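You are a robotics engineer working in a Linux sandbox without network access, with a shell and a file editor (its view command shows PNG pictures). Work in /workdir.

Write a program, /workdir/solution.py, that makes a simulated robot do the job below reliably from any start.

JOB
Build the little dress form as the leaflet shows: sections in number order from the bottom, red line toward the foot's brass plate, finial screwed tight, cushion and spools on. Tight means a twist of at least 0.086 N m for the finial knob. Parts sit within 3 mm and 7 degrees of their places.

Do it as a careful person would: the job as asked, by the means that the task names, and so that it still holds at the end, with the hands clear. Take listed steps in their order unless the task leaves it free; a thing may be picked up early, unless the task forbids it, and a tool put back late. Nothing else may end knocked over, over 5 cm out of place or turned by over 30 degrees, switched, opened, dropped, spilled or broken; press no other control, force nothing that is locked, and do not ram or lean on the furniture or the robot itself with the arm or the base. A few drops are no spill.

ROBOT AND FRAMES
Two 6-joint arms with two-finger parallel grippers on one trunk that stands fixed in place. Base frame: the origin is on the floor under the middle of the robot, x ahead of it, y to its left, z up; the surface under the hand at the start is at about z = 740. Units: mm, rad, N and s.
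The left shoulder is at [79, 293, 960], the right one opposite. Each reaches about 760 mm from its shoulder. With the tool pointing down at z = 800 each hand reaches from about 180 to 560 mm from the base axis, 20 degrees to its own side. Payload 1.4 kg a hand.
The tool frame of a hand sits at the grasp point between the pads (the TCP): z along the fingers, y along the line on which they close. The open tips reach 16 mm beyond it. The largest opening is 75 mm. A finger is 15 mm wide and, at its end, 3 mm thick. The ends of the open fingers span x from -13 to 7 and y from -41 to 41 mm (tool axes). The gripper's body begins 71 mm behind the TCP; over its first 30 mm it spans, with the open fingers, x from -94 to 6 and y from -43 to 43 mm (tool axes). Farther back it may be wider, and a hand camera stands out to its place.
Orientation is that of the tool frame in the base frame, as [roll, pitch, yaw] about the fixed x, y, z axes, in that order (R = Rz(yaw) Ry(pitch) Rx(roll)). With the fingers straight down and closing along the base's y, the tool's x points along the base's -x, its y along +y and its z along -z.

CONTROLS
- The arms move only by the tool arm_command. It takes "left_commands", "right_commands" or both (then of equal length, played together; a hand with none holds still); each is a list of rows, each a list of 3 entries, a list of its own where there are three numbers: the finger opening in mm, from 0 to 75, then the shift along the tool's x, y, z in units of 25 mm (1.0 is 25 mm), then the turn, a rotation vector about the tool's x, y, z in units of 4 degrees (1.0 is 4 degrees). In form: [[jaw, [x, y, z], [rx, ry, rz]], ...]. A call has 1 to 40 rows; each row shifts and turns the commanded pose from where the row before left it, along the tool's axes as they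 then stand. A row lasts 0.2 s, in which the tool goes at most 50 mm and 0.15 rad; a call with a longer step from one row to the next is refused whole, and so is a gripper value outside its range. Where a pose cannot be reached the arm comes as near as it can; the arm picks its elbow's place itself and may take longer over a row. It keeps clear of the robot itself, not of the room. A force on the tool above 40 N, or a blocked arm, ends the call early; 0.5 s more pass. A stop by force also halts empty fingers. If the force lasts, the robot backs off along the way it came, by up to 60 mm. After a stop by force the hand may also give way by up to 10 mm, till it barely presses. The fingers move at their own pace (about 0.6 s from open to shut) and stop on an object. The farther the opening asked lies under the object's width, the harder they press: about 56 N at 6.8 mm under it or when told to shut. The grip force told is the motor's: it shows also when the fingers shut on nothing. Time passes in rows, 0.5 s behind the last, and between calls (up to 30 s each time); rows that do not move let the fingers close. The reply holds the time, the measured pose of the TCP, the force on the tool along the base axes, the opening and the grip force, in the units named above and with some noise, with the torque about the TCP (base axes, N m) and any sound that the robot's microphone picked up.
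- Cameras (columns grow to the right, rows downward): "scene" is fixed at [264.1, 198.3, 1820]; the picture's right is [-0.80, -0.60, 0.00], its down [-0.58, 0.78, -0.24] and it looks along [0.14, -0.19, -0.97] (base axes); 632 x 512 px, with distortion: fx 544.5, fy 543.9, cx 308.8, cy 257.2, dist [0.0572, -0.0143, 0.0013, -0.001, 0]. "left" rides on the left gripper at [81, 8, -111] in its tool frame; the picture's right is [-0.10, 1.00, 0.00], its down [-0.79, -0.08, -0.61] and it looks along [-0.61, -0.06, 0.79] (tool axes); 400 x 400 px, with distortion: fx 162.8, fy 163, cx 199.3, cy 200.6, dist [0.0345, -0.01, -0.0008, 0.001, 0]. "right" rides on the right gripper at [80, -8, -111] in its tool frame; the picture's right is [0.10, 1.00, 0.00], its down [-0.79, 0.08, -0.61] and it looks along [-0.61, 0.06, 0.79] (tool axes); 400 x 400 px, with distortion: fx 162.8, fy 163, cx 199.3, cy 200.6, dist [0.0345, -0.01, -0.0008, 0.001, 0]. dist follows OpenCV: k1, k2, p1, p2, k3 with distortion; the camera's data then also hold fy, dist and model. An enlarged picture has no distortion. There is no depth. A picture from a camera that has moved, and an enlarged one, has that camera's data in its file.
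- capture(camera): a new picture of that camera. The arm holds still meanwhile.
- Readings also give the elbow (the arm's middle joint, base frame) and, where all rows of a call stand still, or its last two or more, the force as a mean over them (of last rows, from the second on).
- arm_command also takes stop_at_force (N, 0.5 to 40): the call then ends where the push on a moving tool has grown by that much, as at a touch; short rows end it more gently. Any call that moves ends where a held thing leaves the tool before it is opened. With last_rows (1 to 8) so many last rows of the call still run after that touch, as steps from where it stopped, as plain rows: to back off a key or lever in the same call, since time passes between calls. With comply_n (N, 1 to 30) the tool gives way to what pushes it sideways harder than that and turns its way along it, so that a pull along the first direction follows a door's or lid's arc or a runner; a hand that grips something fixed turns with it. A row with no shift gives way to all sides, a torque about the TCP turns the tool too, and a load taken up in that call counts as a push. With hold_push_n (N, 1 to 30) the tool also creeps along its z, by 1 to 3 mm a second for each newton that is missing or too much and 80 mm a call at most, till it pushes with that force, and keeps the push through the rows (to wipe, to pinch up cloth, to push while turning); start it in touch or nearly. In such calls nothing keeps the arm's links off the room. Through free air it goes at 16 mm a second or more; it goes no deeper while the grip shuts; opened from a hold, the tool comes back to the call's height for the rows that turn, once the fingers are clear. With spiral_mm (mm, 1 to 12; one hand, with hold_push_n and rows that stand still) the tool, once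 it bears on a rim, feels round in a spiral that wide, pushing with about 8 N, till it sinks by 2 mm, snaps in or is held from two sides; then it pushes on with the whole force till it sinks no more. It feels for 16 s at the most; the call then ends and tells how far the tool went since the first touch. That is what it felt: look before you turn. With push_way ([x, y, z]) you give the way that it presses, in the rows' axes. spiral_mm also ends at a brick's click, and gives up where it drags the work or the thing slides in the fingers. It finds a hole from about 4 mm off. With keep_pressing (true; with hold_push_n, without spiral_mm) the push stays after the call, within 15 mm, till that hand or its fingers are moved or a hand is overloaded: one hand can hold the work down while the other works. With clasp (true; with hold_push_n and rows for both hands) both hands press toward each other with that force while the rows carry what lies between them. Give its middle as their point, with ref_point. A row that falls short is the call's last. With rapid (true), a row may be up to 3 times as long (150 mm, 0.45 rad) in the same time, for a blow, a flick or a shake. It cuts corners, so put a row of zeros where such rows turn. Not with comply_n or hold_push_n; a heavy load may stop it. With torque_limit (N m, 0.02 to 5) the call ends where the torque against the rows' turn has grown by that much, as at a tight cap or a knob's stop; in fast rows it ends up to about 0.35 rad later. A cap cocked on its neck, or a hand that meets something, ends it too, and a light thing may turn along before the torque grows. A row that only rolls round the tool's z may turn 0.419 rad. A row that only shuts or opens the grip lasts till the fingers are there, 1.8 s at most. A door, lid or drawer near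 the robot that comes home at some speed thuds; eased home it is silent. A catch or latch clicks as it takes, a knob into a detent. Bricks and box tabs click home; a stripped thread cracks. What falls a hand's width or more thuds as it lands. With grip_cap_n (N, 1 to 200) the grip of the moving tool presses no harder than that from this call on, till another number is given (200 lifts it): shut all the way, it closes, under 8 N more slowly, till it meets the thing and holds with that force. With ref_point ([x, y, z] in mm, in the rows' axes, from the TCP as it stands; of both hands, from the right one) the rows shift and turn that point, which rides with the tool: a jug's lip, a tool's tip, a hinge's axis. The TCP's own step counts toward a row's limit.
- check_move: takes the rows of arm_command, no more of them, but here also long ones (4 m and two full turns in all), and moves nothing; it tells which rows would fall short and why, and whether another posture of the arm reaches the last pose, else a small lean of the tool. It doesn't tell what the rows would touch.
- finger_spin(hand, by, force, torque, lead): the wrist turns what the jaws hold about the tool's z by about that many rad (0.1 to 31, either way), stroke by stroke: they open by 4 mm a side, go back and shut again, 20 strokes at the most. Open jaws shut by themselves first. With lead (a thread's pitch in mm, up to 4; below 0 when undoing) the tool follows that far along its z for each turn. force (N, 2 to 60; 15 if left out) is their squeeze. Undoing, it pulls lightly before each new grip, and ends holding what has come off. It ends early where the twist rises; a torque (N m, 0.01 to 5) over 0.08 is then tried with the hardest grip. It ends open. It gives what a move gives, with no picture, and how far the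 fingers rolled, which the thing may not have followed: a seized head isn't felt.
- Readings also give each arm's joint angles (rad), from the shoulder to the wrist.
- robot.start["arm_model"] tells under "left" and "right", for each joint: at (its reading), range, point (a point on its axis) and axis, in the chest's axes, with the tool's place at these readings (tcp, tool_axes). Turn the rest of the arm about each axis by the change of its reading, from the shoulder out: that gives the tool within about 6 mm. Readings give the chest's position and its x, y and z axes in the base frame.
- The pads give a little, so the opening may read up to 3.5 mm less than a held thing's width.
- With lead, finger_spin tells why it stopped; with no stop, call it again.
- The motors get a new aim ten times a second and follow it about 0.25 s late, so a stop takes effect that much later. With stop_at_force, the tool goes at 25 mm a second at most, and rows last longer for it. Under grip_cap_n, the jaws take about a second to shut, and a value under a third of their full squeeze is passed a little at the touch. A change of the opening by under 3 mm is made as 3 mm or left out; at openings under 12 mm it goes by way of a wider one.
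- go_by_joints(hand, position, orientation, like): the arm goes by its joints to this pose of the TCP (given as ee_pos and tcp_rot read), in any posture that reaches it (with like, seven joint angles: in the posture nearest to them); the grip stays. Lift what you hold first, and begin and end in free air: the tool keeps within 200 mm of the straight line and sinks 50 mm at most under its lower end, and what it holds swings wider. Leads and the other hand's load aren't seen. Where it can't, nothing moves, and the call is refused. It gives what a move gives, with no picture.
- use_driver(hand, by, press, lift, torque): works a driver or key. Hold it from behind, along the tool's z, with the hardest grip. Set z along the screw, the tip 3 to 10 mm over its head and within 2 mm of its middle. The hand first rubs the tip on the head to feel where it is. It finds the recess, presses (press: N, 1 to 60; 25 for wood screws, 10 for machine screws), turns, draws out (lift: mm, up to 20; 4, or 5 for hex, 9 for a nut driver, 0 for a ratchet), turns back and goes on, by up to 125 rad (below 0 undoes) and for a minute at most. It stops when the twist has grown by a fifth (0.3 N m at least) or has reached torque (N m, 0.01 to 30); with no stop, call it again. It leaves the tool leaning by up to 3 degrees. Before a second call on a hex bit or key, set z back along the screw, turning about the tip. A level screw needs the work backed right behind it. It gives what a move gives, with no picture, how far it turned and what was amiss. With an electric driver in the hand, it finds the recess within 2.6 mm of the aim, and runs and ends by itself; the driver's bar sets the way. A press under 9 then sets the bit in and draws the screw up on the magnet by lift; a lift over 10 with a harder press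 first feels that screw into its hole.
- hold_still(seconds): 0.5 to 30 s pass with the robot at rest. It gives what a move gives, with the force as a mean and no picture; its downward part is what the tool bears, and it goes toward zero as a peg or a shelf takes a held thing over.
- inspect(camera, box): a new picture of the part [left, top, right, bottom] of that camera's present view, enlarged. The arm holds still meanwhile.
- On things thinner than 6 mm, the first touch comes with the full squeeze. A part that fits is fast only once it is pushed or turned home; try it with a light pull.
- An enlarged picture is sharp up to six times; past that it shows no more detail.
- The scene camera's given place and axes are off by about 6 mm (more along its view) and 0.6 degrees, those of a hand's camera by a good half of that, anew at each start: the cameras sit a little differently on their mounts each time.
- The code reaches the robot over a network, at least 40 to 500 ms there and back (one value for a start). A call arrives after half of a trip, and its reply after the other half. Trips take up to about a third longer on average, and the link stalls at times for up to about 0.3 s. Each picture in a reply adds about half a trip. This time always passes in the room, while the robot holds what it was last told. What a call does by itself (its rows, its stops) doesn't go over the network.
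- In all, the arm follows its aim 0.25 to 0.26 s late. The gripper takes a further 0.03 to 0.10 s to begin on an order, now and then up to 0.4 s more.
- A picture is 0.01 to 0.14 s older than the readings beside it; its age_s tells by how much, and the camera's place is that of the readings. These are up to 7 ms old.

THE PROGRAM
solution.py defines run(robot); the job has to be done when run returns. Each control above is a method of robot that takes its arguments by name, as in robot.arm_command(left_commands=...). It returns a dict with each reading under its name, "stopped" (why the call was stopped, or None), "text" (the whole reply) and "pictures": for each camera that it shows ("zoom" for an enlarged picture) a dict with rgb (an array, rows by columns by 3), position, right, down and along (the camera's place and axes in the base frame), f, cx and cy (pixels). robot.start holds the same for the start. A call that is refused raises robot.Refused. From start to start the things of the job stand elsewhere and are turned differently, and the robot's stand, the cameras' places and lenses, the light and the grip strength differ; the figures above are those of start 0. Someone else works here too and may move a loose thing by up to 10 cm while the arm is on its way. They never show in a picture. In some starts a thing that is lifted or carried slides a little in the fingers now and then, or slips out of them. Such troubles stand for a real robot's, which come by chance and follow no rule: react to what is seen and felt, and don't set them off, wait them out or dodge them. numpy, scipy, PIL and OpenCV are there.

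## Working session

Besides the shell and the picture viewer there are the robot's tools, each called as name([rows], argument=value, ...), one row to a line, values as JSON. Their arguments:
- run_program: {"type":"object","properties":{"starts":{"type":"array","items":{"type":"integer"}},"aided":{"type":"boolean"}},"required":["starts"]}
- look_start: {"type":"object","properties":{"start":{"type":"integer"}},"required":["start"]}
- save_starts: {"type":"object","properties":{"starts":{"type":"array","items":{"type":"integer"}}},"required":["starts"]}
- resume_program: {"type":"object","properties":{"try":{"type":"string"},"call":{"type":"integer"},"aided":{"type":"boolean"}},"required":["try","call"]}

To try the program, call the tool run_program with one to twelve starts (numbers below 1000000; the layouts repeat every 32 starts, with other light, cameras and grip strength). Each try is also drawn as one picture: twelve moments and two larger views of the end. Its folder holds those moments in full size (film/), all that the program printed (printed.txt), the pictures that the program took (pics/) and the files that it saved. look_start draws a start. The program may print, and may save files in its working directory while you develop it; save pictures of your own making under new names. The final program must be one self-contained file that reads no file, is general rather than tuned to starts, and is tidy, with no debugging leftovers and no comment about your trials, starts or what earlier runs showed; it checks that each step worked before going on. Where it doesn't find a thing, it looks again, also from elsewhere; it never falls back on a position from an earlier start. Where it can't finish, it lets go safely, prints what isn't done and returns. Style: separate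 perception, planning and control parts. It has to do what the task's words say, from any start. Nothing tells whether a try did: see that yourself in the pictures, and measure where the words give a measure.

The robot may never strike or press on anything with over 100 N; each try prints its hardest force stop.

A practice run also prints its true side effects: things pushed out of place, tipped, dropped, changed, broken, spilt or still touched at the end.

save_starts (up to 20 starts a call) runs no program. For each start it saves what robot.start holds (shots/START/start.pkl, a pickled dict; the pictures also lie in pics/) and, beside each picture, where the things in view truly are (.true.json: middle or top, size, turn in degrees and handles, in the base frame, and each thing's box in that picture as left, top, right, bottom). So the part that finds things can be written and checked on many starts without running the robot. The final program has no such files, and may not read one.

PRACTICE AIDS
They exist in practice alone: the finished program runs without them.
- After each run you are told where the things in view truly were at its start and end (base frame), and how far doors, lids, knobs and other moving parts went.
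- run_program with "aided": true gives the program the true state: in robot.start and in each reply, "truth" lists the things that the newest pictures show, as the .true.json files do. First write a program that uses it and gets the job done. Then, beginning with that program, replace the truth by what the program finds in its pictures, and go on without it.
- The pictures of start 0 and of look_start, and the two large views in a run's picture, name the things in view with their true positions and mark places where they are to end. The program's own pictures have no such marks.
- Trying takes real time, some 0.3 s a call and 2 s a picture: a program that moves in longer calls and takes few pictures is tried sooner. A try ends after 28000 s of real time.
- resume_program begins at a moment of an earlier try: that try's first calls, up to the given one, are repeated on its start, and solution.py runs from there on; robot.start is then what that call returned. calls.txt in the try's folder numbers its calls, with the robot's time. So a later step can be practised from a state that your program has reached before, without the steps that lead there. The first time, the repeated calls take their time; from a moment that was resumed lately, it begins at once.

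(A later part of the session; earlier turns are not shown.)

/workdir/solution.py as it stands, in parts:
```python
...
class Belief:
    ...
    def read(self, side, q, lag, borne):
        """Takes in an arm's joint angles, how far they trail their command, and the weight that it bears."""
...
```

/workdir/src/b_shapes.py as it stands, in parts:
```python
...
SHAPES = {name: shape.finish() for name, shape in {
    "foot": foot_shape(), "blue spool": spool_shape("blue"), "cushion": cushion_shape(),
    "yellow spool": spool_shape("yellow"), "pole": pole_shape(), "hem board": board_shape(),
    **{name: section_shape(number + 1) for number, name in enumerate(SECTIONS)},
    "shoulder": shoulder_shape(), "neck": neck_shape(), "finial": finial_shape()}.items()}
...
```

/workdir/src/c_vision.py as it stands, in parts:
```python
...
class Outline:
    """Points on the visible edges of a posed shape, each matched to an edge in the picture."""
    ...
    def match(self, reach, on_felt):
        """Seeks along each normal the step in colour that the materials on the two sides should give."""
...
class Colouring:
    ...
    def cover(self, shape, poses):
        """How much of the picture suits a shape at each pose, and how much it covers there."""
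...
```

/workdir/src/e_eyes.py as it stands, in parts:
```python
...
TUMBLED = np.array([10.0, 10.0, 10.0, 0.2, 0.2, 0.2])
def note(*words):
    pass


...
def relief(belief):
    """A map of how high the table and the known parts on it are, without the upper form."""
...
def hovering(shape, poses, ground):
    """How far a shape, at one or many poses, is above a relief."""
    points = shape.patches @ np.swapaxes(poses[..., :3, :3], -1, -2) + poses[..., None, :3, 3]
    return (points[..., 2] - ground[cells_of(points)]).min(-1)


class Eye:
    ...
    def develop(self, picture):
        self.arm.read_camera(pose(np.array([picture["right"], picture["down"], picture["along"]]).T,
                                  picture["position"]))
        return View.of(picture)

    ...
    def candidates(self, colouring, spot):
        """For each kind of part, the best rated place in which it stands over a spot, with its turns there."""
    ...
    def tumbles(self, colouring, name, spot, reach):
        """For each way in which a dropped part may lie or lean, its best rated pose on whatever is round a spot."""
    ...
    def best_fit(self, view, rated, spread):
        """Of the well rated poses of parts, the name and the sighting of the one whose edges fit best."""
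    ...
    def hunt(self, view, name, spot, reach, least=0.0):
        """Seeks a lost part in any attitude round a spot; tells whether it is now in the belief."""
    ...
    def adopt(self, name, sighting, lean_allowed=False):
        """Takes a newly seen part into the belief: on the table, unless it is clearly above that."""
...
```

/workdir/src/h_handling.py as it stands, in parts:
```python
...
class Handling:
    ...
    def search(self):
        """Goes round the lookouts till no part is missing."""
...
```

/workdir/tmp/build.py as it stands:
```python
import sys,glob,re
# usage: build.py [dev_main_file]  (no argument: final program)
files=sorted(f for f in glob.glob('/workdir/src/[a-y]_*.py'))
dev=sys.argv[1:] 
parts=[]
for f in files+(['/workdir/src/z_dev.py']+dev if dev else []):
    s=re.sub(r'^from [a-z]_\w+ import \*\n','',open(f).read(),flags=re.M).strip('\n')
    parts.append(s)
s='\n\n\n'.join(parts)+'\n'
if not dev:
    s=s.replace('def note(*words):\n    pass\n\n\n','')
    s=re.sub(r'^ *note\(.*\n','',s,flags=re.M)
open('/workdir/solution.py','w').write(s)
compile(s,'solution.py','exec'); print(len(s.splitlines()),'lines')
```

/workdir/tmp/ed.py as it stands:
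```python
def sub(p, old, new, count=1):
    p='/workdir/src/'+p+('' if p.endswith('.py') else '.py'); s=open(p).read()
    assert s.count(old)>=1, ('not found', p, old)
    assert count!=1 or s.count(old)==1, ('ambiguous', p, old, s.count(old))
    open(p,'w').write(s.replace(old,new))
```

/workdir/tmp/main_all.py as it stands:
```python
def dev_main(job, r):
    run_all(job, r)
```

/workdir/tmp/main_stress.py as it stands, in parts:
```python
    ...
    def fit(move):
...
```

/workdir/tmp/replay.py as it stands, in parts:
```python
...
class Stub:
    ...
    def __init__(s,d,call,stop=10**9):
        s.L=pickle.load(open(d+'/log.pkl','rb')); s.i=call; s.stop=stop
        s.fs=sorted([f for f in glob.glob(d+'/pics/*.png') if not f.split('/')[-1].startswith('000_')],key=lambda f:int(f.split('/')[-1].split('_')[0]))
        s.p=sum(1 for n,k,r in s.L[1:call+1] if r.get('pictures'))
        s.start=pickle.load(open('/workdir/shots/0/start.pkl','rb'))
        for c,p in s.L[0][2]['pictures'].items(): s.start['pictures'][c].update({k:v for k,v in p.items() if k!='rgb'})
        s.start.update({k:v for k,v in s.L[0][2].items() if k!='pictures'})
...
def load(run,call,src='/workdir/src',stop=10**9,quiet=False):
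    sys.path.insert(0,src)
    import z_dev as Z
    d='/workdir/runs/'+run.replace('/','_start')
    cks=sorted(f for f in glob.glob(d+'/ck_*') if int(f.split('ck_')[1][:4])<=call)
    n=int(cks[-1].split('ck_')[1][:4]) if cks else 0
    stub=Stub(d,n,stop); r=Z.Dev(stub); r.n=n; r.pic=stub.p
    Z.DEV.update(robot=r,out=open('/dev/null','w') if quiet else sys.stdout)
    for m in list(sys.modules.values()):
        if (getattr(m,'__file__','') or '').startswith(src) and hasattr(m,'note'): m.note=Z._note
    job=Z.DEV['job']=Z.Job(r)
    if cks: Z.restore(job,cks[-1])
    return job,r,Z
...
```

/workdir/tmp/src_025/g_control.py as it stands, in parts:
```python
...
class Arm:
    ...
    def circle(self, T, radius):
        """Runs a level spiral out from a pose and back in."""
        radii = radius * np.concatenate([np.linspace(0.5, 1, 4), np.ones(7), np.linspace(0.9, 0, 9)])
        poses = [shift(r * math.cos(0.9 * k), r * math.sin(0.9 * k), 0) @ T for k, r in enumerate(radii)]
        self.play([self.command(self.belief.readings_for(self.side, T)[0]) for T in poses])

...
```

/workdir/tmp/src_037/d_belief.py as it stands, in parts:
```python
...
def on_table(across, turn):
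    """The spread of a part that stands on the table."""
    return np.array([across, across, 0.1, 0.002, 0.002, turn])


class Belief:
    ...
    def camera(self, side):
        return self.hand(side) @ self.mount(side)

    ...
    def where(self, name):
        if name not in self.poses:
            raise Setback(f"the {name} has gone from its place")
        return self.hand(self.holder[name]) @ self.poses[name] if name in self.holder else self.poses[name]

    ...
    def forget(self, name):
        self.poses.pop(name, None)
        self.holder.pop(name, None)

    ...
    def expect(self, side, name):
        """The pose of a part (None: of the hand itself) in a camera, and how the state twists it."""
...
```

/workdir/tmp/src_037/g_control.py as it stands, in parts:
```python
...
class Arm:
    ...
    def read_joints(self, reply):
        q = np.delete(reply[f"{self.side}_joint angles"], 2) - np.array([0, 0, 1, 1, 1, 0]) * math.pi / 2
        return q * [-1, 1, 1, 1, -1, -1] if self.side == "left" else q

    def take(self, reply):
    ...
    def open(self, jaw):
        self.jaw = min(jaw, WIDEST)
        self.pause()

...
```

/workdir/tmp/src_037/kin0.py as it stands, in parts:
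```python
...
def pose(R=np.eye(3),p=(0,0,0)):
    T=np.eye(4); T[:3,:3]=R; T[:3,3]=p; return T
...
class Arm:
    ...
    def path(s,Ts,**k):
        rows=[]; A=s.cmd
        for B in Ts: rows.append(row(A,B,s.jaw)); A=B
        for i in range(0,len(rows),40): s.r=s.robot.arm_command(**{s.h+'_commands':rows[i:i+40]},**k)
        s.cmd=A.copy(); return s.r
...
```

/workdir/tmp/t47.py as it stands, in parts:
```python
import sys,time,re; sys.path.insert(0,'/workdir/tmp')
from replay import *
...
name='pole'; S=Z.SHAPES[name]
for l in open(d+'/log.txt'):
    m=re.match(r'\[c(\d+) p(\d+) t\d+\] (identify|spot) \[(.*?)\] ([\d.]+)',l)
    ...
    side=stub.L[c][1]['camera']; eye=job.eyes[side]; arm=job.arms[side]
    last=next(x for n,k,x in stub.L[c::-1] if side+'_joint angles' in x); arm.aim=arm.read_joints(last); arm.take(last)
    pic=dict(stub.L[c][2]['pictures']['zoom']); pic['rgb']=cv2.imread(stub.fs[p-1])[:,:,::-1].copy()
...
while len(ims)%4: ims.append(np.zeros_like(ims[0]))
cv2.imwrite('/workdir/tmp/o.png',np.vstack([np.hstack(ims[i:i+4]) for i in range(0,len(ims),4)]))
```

```bash
cd /workdir && cat > tmp/t48.py <<'E'
"""re-run logged hunts:  t48.py 038/98:409 ...  (name taken from the log's hunt line or given as third field)"""
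import sys,time,re; sys.path.insert(0,'/workdir/tmp')
from replay import *
ims=[]
for a in sys.argv[1:]:
    run,c=a.split(':')[:2]; c=int(c); d='/workdir/runs/'+run.replace('/','_start')
    L=[l for l in open(d+'/log.txt') if l.startswith('[c%d '%c)]
    p=int(re.match(r'\[c\d+ p(\d+)',L[0])[1])
    name=a.split(':')[2] if a.count(':')>1 else next(re.search(r'hunt ([a-z ]+?(?: \d)?) \d\.',l)[1] for l in L if '] hunt ' in l)
    job,r,Z=load(run,c); stub=r.robot
    job.belief.forget(name)
    sp=[re.search(r'spot \[(.*?)\] ([\d.]+)',l) for l in L if '] spot ' in l]
    if sp: spot=np.array([float(v) for v in sp[0][1].split()]); w=float(sp[0][2]); reach=(105 if w>36 else 66 if w>16 else 55)/2
    else: spot=job.belief.where('foot')[:3,3]+Z.UP*20; reach=85
    side=stub.L[c][1]['camera']; eye=job.eyes[side]; arm=job.arms[side]
    last=next(x for n,k,x in stub.L[c::-1] if side+'_joint angles' in x); arm.aim=arm.read_joints(last); arm.take(last)
    pic=dict(stub.L[c][2]['pictures']['zoom']); pic['rgb']=cv2.imread(stub.fs[p-1])[:,:,::-1].copy()
    view=eye.develop(pic); r.n,r.pic=c,p
    print('##',a,name); ok=eye.hunt(view,name,spot,reach); print('  ->',ok)
    im=cv2.resize(pic['rgb'][:,:,::-1],(400,400)).copy()
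    if ok:
        o=Z.Outline(view,Z.SHAPES[name],job.belief.expect(side,name)[0],[],2,True)
        for u,v in o.pixels: cv2.circle(im,(int(u),int(v)),1,(0,255,0),-1)
    cv2.putText(im,a,(4,16),0,0.55,(0,255,255),2); ims.append(im)
while len(ims)%4: ims.append(np.zeros_like(ims[0]))
cv2.imwrite('/workdir/tmp/o.png',np.vstack([np.hstack(ims[i:i+4]) for i in range(0,len(ims),4)]))
E
python3 tmp/t48.py 038/100:313 038/101:262 038/101:263 038/101:437 038/101:565 038/102:392 038/98:409 038/98:435 038/98:447 038/98:526 038/98:563 038/96:463:pole 2>&1 | grep -v identify | cut -c1-160
```

```text
## 038/100:313 cushion
[c313 p123 t0] hunt cushion 0.92 q=0.92 n=139 px=0.29 0.55 -20.52 
  -> False
## 038/101:262 cushion
[c262 p109 t0] hunt cushion 0.89 q=0.89 n=232 px=0.31 0.51 0.23 
  -> True
## 038/101:263 cushion
[c263 p110 t0] hunt cushion 0.87 q=0.87 n=96 px=0.59 0.43 -0.51 
  -> [False]
## 038/101:437 section 2
[c437 p178 t0] hunt section 2 0.62 q=0.62 n=71 px=0.30 0.18 -6.16 
  -> [False]
## 038/101:565 section 6
[c565 p225 t0] hunt section 6 0.99 q=0.99 n=309 px=0.31 0.72 3.15 
  -> True
## 038/102:392 section 1
[c392 p146 t0] hunt section 1 1.02 q=0.83 n=173 px=0.30 0.41 -3.15 
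  -> [False]
## 038/98:409 hem board
  -> False
## 038/98:435 hem board
  -> False
## 038/98:447 hem board
[c447 p167 t0] hunt hem board 0.70 q=0.70 n=71 px=0.66 0.35 -27.42 
  -> [False]
## 038/98:526 hem board
[c526 p204 t0] hunt hem board 0.71 q=0.71 n=119 px=0.61 0.48 -31.85 
  -> [False]
## 038/98:563 hem board
  -> False
## 038/96:463:pole pole
[c463 p190 t0] hunt pole 0.71 q=0.71 n=143 px=0.40 0.54 -3.36 
  -> True
```

View /workdir/tmp/o.png

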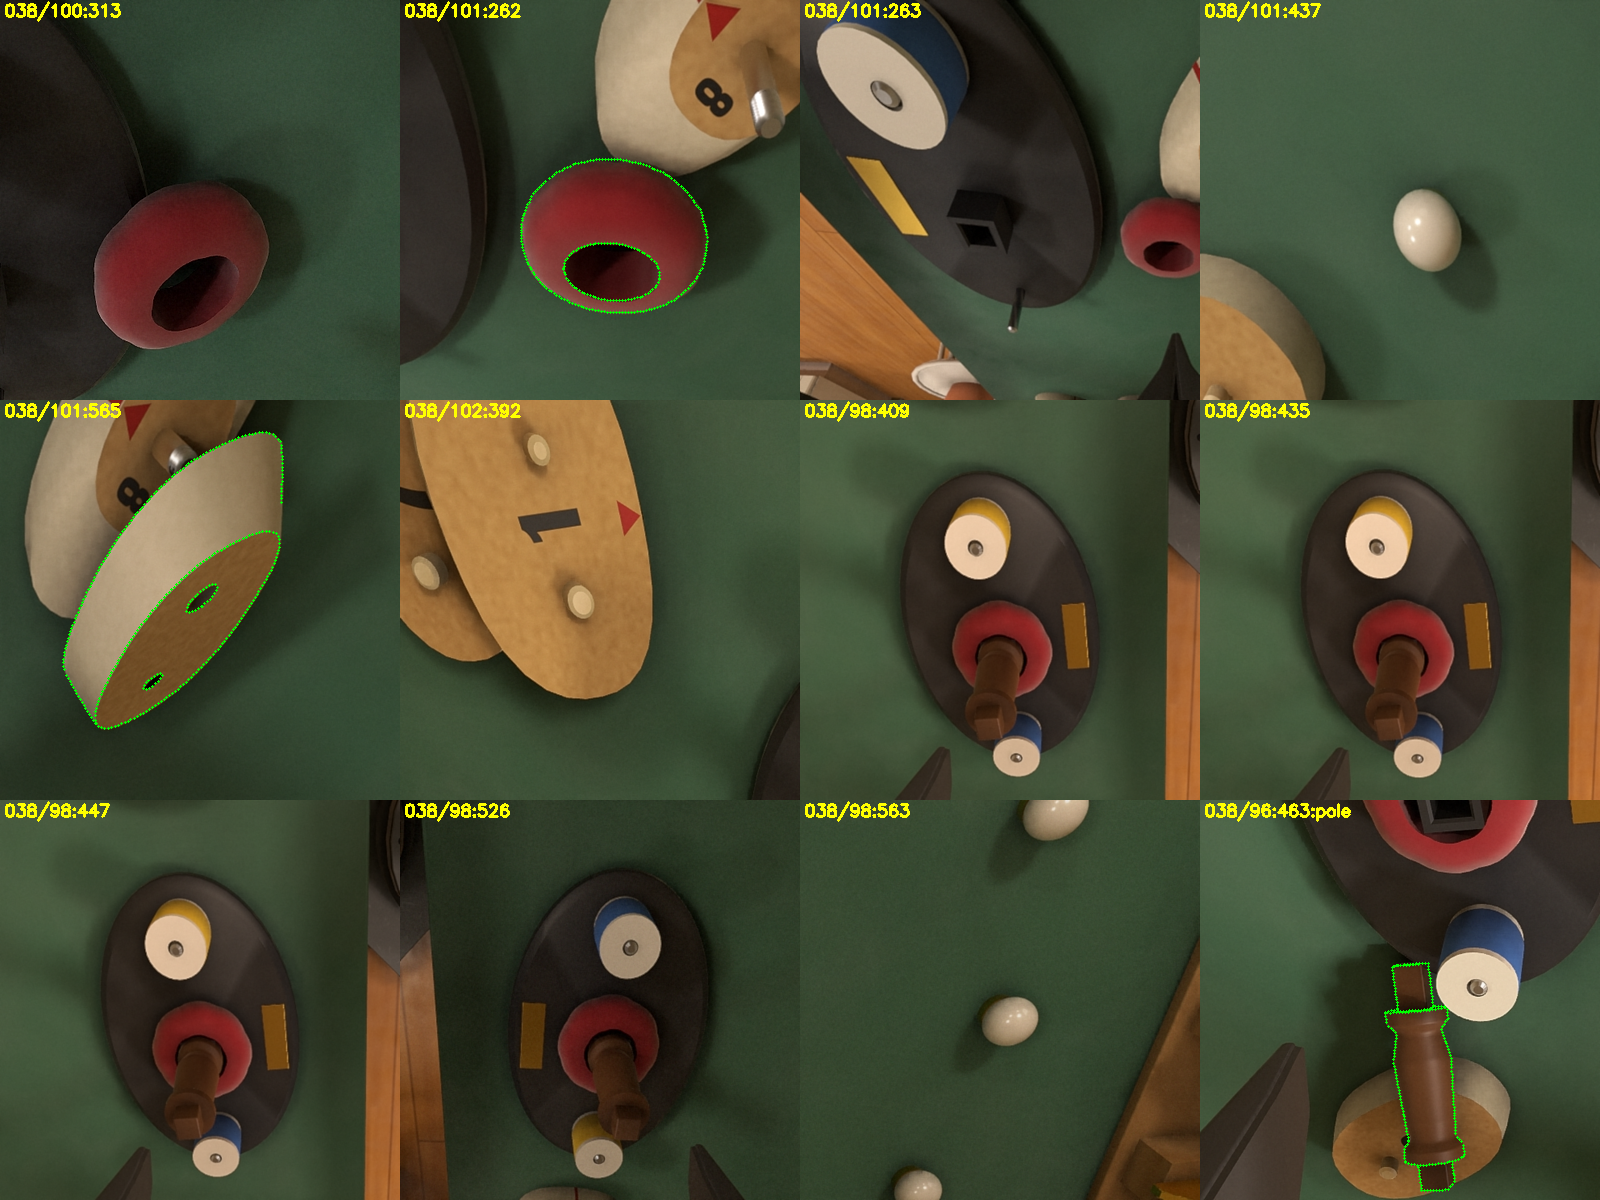

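```bash
cd /workdir && cat > tmp/e47.py <<'E'
from ed import sub
sub('e_eyes','''    def best_fit(self, view, rated, spread):
        """Of the well rated poses of parts, the name and the sighting of the one whose edges fit best."""
''','''    def fits(self, view, rated, spread):
        """For the well rated poses of parts: how well the edges fit, the name and the sighting; the best first."""
''')
sub('e_eyes','''        return max(fits, key=lambda fit: fit[0])
''','''        return sorted(fits, key=lambda fit: -fit[0])
''')
sub('e_eyes','''        fit, name, sighting = self.best_fit(view, self.candidates(colouring, spot)[:5], on_table(20, 0.3))
''','''        fit, name, sighting = self.fits(view, self.candidates(colouring, spot)[:5], on_table(20, 0.3))[0]
''')
sub('e_eyes','''        fit, _, sighting = self.best_fit(view, self.tumbles(colouring, name, spot, reach)[:10], TUMBLED)
        if fit <= max(least, 0.55):
            return False
        suited, area = colouring.cover(SHAPES[name], sighting.pose[None])
        afloat = hovering(SHAPES[name], self.belief.camera(self.side) @ sighting.pose, relief(self.belief))
        note("hunt", name, fit, sighting, float(suited[0] / area[0]), float(afloat))
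        return suited > 0.48 * area and abs(afloat) < 15 and self.adopt(name, sighting, lean_allowed=True)
''','''        for fit, _, sighting in self.fits(view, self.tumbles(colouring, name, spot, reach)[:10], TUMBLED):
            if fit <= max(least, 0.55):
                break
            suited = np.divide(*colouring.cover(SHAPES[name], sighting.pose[None]))[0]
            afloat = hovering(SHAPES[name], self.belief.camera(self.side) @ sighting.pose, relief(self.belief))
            note("hunt", name, fit, sighting, float(suited), float(afloat))
            if fit + suited > 1.22 and abs(afloat) < 15:
                return self.adopt(name, sighting, lean_allowed=True)
        return False
''')
sub('e_eyes','''        reach = 105 if half_width > 36 else 66 if half_width > 16 else 55
''','''        reach = 105 if half_width > 36 else 66 if half_width > 16 or self.belief.lost else 55
''')
E
cd tmp && python3 e47.py && cd .. && python3 tmp/t48.py 038/100:313 038/101:262 038/101:263 038/101:437 038/101:565 038/102:392 038/98:409 038/98:435 038/98:447 038/98:526 038/98:563 038/96:463:pole 2>&1 | grep -v identify | cut -c1-160; cat src/d_belief.py
```

```text
## 038/100:313 cushion
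[c313 p123 t0] hunt cushion 0.92 q=0.92 n=139 px=0.29 0.55 -20.52 
[c313 p123 t0] hunt cushion 0.88 q=0.88 n=231 px=0.33 0.51 -0.32 
  -> True
## 038/101:262 cushion
[c262 p109 t0] hunt cushion 0.89 q=0.89 n=232 px=0.31 0.51 0.23 
  -> True
## 038/101:263 cushion
[c263 p110 t0] hunt cushion 0.87 q=0.87 n=96 px=0.59 0.43 -0.51 
  -> True
## 038/101:437 section 2
[c437 p178 t0] hunt section 2 0.62 q=0.62 n=71 px=0.30 0.18 -6.16 
  -> False
## 038/101:565 section 6
[c565 p225 t0] hunt section 6 0.99 q=0.99 n=309 px=0.31 0.72 3.15 
  -> True
## 038/102:392 section 1
[c392 p146 t0] hunt section 1 1.02 q=0.83 n=173 px=0.30 0.41 -3.15 
  -> True
## 038/98:409 hem board
  -> False
## 038/98:435 hem board
  -> False
## 038/98:447 hem board
[c447 p167 t0] hunt hem board 0.70 q=0.70 n=71 px=0.66 0.35 -27.42 
[c447 p167 t0] hunt hem board 0.60 q=0.60 n=66 px=0.59 0.38 8.17 
  -> False
## 038/98:526 hem board
[c526 p204 t0] hunt hem board 0.71 q=0.71 n=119 px=0.61 0.48 -31.85 
[c526 p204 t0] hunt hem board 0.61 q=0.61 n=70 px=0.59 0.44 -30.86 
[c526 p204 t0] hunt hem board 0.61 q=0.61 n=90 px=0.65 0.43 -36.21 
  -> False
## 038/98:563 hem board
  -> False
## 038/96:463:pole pole
[c463 p190 t0] hunt pole 0.71 q=0.71 n=143 px=0.40 0.54 -3.36 
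  -> True
from c_vision import *

# ======================================================================================================
# Perception: what is known of the arms and the parts
# ======================================================================================================

# How an arm's true pose departs from its readings: joint offsets, sag per N m, play, a rest that changes with
# the posture, and twists of the shoulder and of the camera on its mount. Usual values and their spread.
OFFSET, SAG, PLAY, REST, STAND, SEAT = (slice(6 * i, 6 * i + 6) for i in range(6))
ARM_USUAL = np.concatenate([
    [0, 0.005, 0, 0, 0, 0], [0, 0.0007, 0.0005, 0.009, 0.015, 0], [-0.003, -0.0008, 0, 0, -0.0016, -0.0006],
    np.zeros(6), [0, 0, 0, -0.0015, -0.016, 0], np.zeros(6)])
ARM_SPREAD = np.concatenate([
    [0.012, 0.01, 0.01, 0.03, 0.035, 0.045], [0, 0.0006, 0.0006, 0.006, 0.008, 0], [0.0012] + [0.0008] * 5,
    [0.0015, 0.001, 0.001, 0.0013, 0.0016, 0.0016], [7, 4, 5, 0.003, 0.006, 0.001], [3, 3, 6, 0.006, 0.006, 0.006]])
# How much less sure the pose of a fallen part is.
FALLEN = np.array([0, 0, 1.5, 0.08, 0.08, 0])


class Setback(Exception):
    """A step did not work out as planned."""


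def on_table(across, turn):
    """The spread of a part that stands on the table."""
    return np.array([across, across, 0.1, 0.002, 0.002, turn])


class Belief:
    """A Kalman filter over the calibration of both arms and the poses of the parts."""

    def __init__(self):
        sizes = {**{side: len(ARM_USUAL) for side in SIDES}, **{name: 6 for name in SHAPES}}
        ends = np.cumsum(list(sizes.values()))
        self.slot = {key: slice(end - size, end) for (key, size), end in zip(sizes.items(), ends)}
        self.covariance = np.diag(np.concatenate([ARM_SPREAD, ARM_SPREAD, np.zeros(6 * len(SHAPES))]) ** 2)
        self.arm = {side: ARM_USUAL.copy() for side in SIDES}
        self.q, self.pushed = {side: np.zeros(6) for side in SIDES}, {side: np.zeros(6) for side in SIDES}
        self.borne, self.poses, self.holder, self.met = dict.fromkeys(SIDES, 0.0), {}, {}, set()

    def read(self, side, q, lag, borne):
        """Takes in an arm's joint angles, how far they trail their command, and the weight that it bears."""
        kept = math.exp(-norm(q - self.q[side]) / 0.5)
        rest = np.arange(REST.start, REST.stop) + self.slot[side].start
        self.arm[side][REST] *= kept
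        self.covariance[rest] *= kept
        self.covariance[:, rest] *= kept
        self.covariance[rest, rest] += (1 - kept ** 2) * ARM_SPREAD[REST] ** 2
        self.q[side], self.pushed[side], self.borne[side] = q, np.clip(lag / 0.004, -1, 1), borne

    def hand(self, side, q=None, pushed=None):
        """The true pose of a tool, now or at other joint readings."""
        arm = self.arm[side]
        q = self.q[side] if q is None else q
        pushed = self.pushed[side] if pushed is None else pushed
        rest = arm[REST] * math.exp(-norm(q - self.q[side]) / 0.5)
        torques = gravity_torques(*chain(side, q), self.borne[side])
        true = q + arm[OFFSET] + arm[SAG] * torques + arm[PLAY] * pushed + rest
        return shift(*SHOULDER[side]) @ nudge(arm[STAND]) @ shift(*-SHOULDER[side]) @ forward(side, true)

    def mount(self, side):
        return MOUNT[side] @ nudge(self.arm[side][SEAT])

    def camera(self, side):
        return self.hand(side) @ self.mount(side)

    def readings_for(self, side, T):
        """The joint readings at which the tool truly has the pose T, and their margin to the limits."""
        told = T
        for _ in range(3):
            q = joints(side, told)[0]
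            told = forward(side, q) @ inv(self.hand(side, q)) @ T
        return joints(side, told)

    def where(self, name):
        if name not in self.poses:
            raise Setback(f"the {name} has gone from its place")
        return self.hand(self.holder[name]) @ self.poses[name] if name in self.holder else self.poses[name]

    @property
    def lost(self):
        return self.met - set(self.poses)

    def fallen(self, name):
        return name not in self.holder and lean(self.poses[name]) > 0.5

    def on_foot(self, name):
        """Whether a part is on or over the foot."""
        if name == "foot" or "foot" not in self.poses or self.fallen(name):
            return False
        return norm((self.where(name) - self.where("foot"))[:2, 3]) < 70

    def put(self, name, T, spread, holder=None):
        """Starts afresh on a part; a held part's pose is given in the tool's frame."""
        self.forget(name)
        self.poses[name] = T
        self.met.add(name)
        if holder:
            self.holder[name] = holder
        slot = self.slot[name]
        self.covariance[slot], self.covariance[:, slot] = 0, 0
        self.loosen(name, spread + FALLEN * self.fallen(name))

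    def put_on(self, name, under, T, spread):
        """Starts afresh on a part that rests on another, and so shares that one's errors."""
        self.put(name, T, spread)
        own, other, carried = self.slot[name], self.slot[under], adjoint(inv(T) @ self.poses[under])
        shared = carried @ self.covariance[other]
        self.covariance[own] += shared
        self.covariance[:, own] += shared.T
        self.covariance[own, own] += shared[:, other] @ carried.T

    def loosen(self, name, spread):
        """Allows for a part having moved. The pole's turn, which hardly shows, is kept by fingers and socket."""
        if name == "pole" and (name in self.holder or self.on_foot(name)):
            spread = spread * [1, 1, 1, 1, 1, 0]
        shape = SHAPES[name]
        level = adjoint(pose(self.poses[name][:3, :3].T, shape.middle) if self.fallen(name) else np.eye(4))
        self.covariance[self.slot[name], self.slot[name]] += level @ np.diag(np.square(spread)) @ level.T

    def forget(self, name):
        self.poses.pop(name, None)
        self.holder.pop(name, None)

    def hand_slopes(self, side):
        """How the state twists a tool, in the base frame."""
        T, points, axes = chain(side, self.q[side])
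        screws = np.hstack([np.cross(points, axes), axes]).T
        slopes = np.zeros((6, len(self.covariance)))
        slopes[:, self.slot[side]] = np.hstack([
            screws, screws * gravity_torques(T, points, axes, self.borne[side]), screws * self.pushed[side], screws,
            adjoint(shift(*SHOULDER[side])), np.zeros((6, 6))])
        return slopes

    def expect(self, side, name):
        """The pose of a part (None: of the hand itself) in a camera, and how the state twists it."""
        T = self.hand(side) if name is None else self.where(name)
        seen = inv(self.camera(side)) @ T
        slopes = np.zeros((6, len(self.covariance)))
        if name is not None:
            moved = self.hand_slopes(self.holder[name]) if name in self.holder else 0
            slopes = adjoint(inv(T)) @ (moved - self.hand_slopes(side))
            slopes[:, self.slot[name]] = np.eye(6)
        slopes[:, self.slot[side]][:, SEAT] = -adjoint(inv(seen))
        return seen, slopes

    def doubt(self, slopes):
        return slopes @ self.covariance @ slopes.T

    def absorb(self, side, name, sighting, gate=40.0):
        """Corrects the state by a sighting, unless that is too unlikely; tells whether it did."""
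        expected, slopes = self.expect(side, name)
        change, noise = sighting.measurement(expected)
        noise[5, 5] += 1.0 if name in ROUND else 0.0
        weight = np.linalg.inv(self.doubt(slopes) + noise)
        self.surprise = change @ weight @ change
        if self.surprise > gate:
            return False
        shared = self.covariance @ slopes.T
        step = shared @ weight @ change
        self.covariance -= shared @ weight @ shared.T
        self.covariance = (self.covariance + self.covariance.T) / 2
        for key in SIDES:
            self.arm[key] += step[self.slot[key]]
        for key in self.poses:
            self.poses[key] = self.poses[key] @ nudge(step[self.slot[key]])
        return True
```

```bash
cd /workdir && python3 tmp/build.py tmp/main_all.py && python3 -c "import ast;ast.parse(open('solution.py').read())" && rm -rf tmp/src_039 && cp -r src tmp/src_039
```

```text
2603 lines
```

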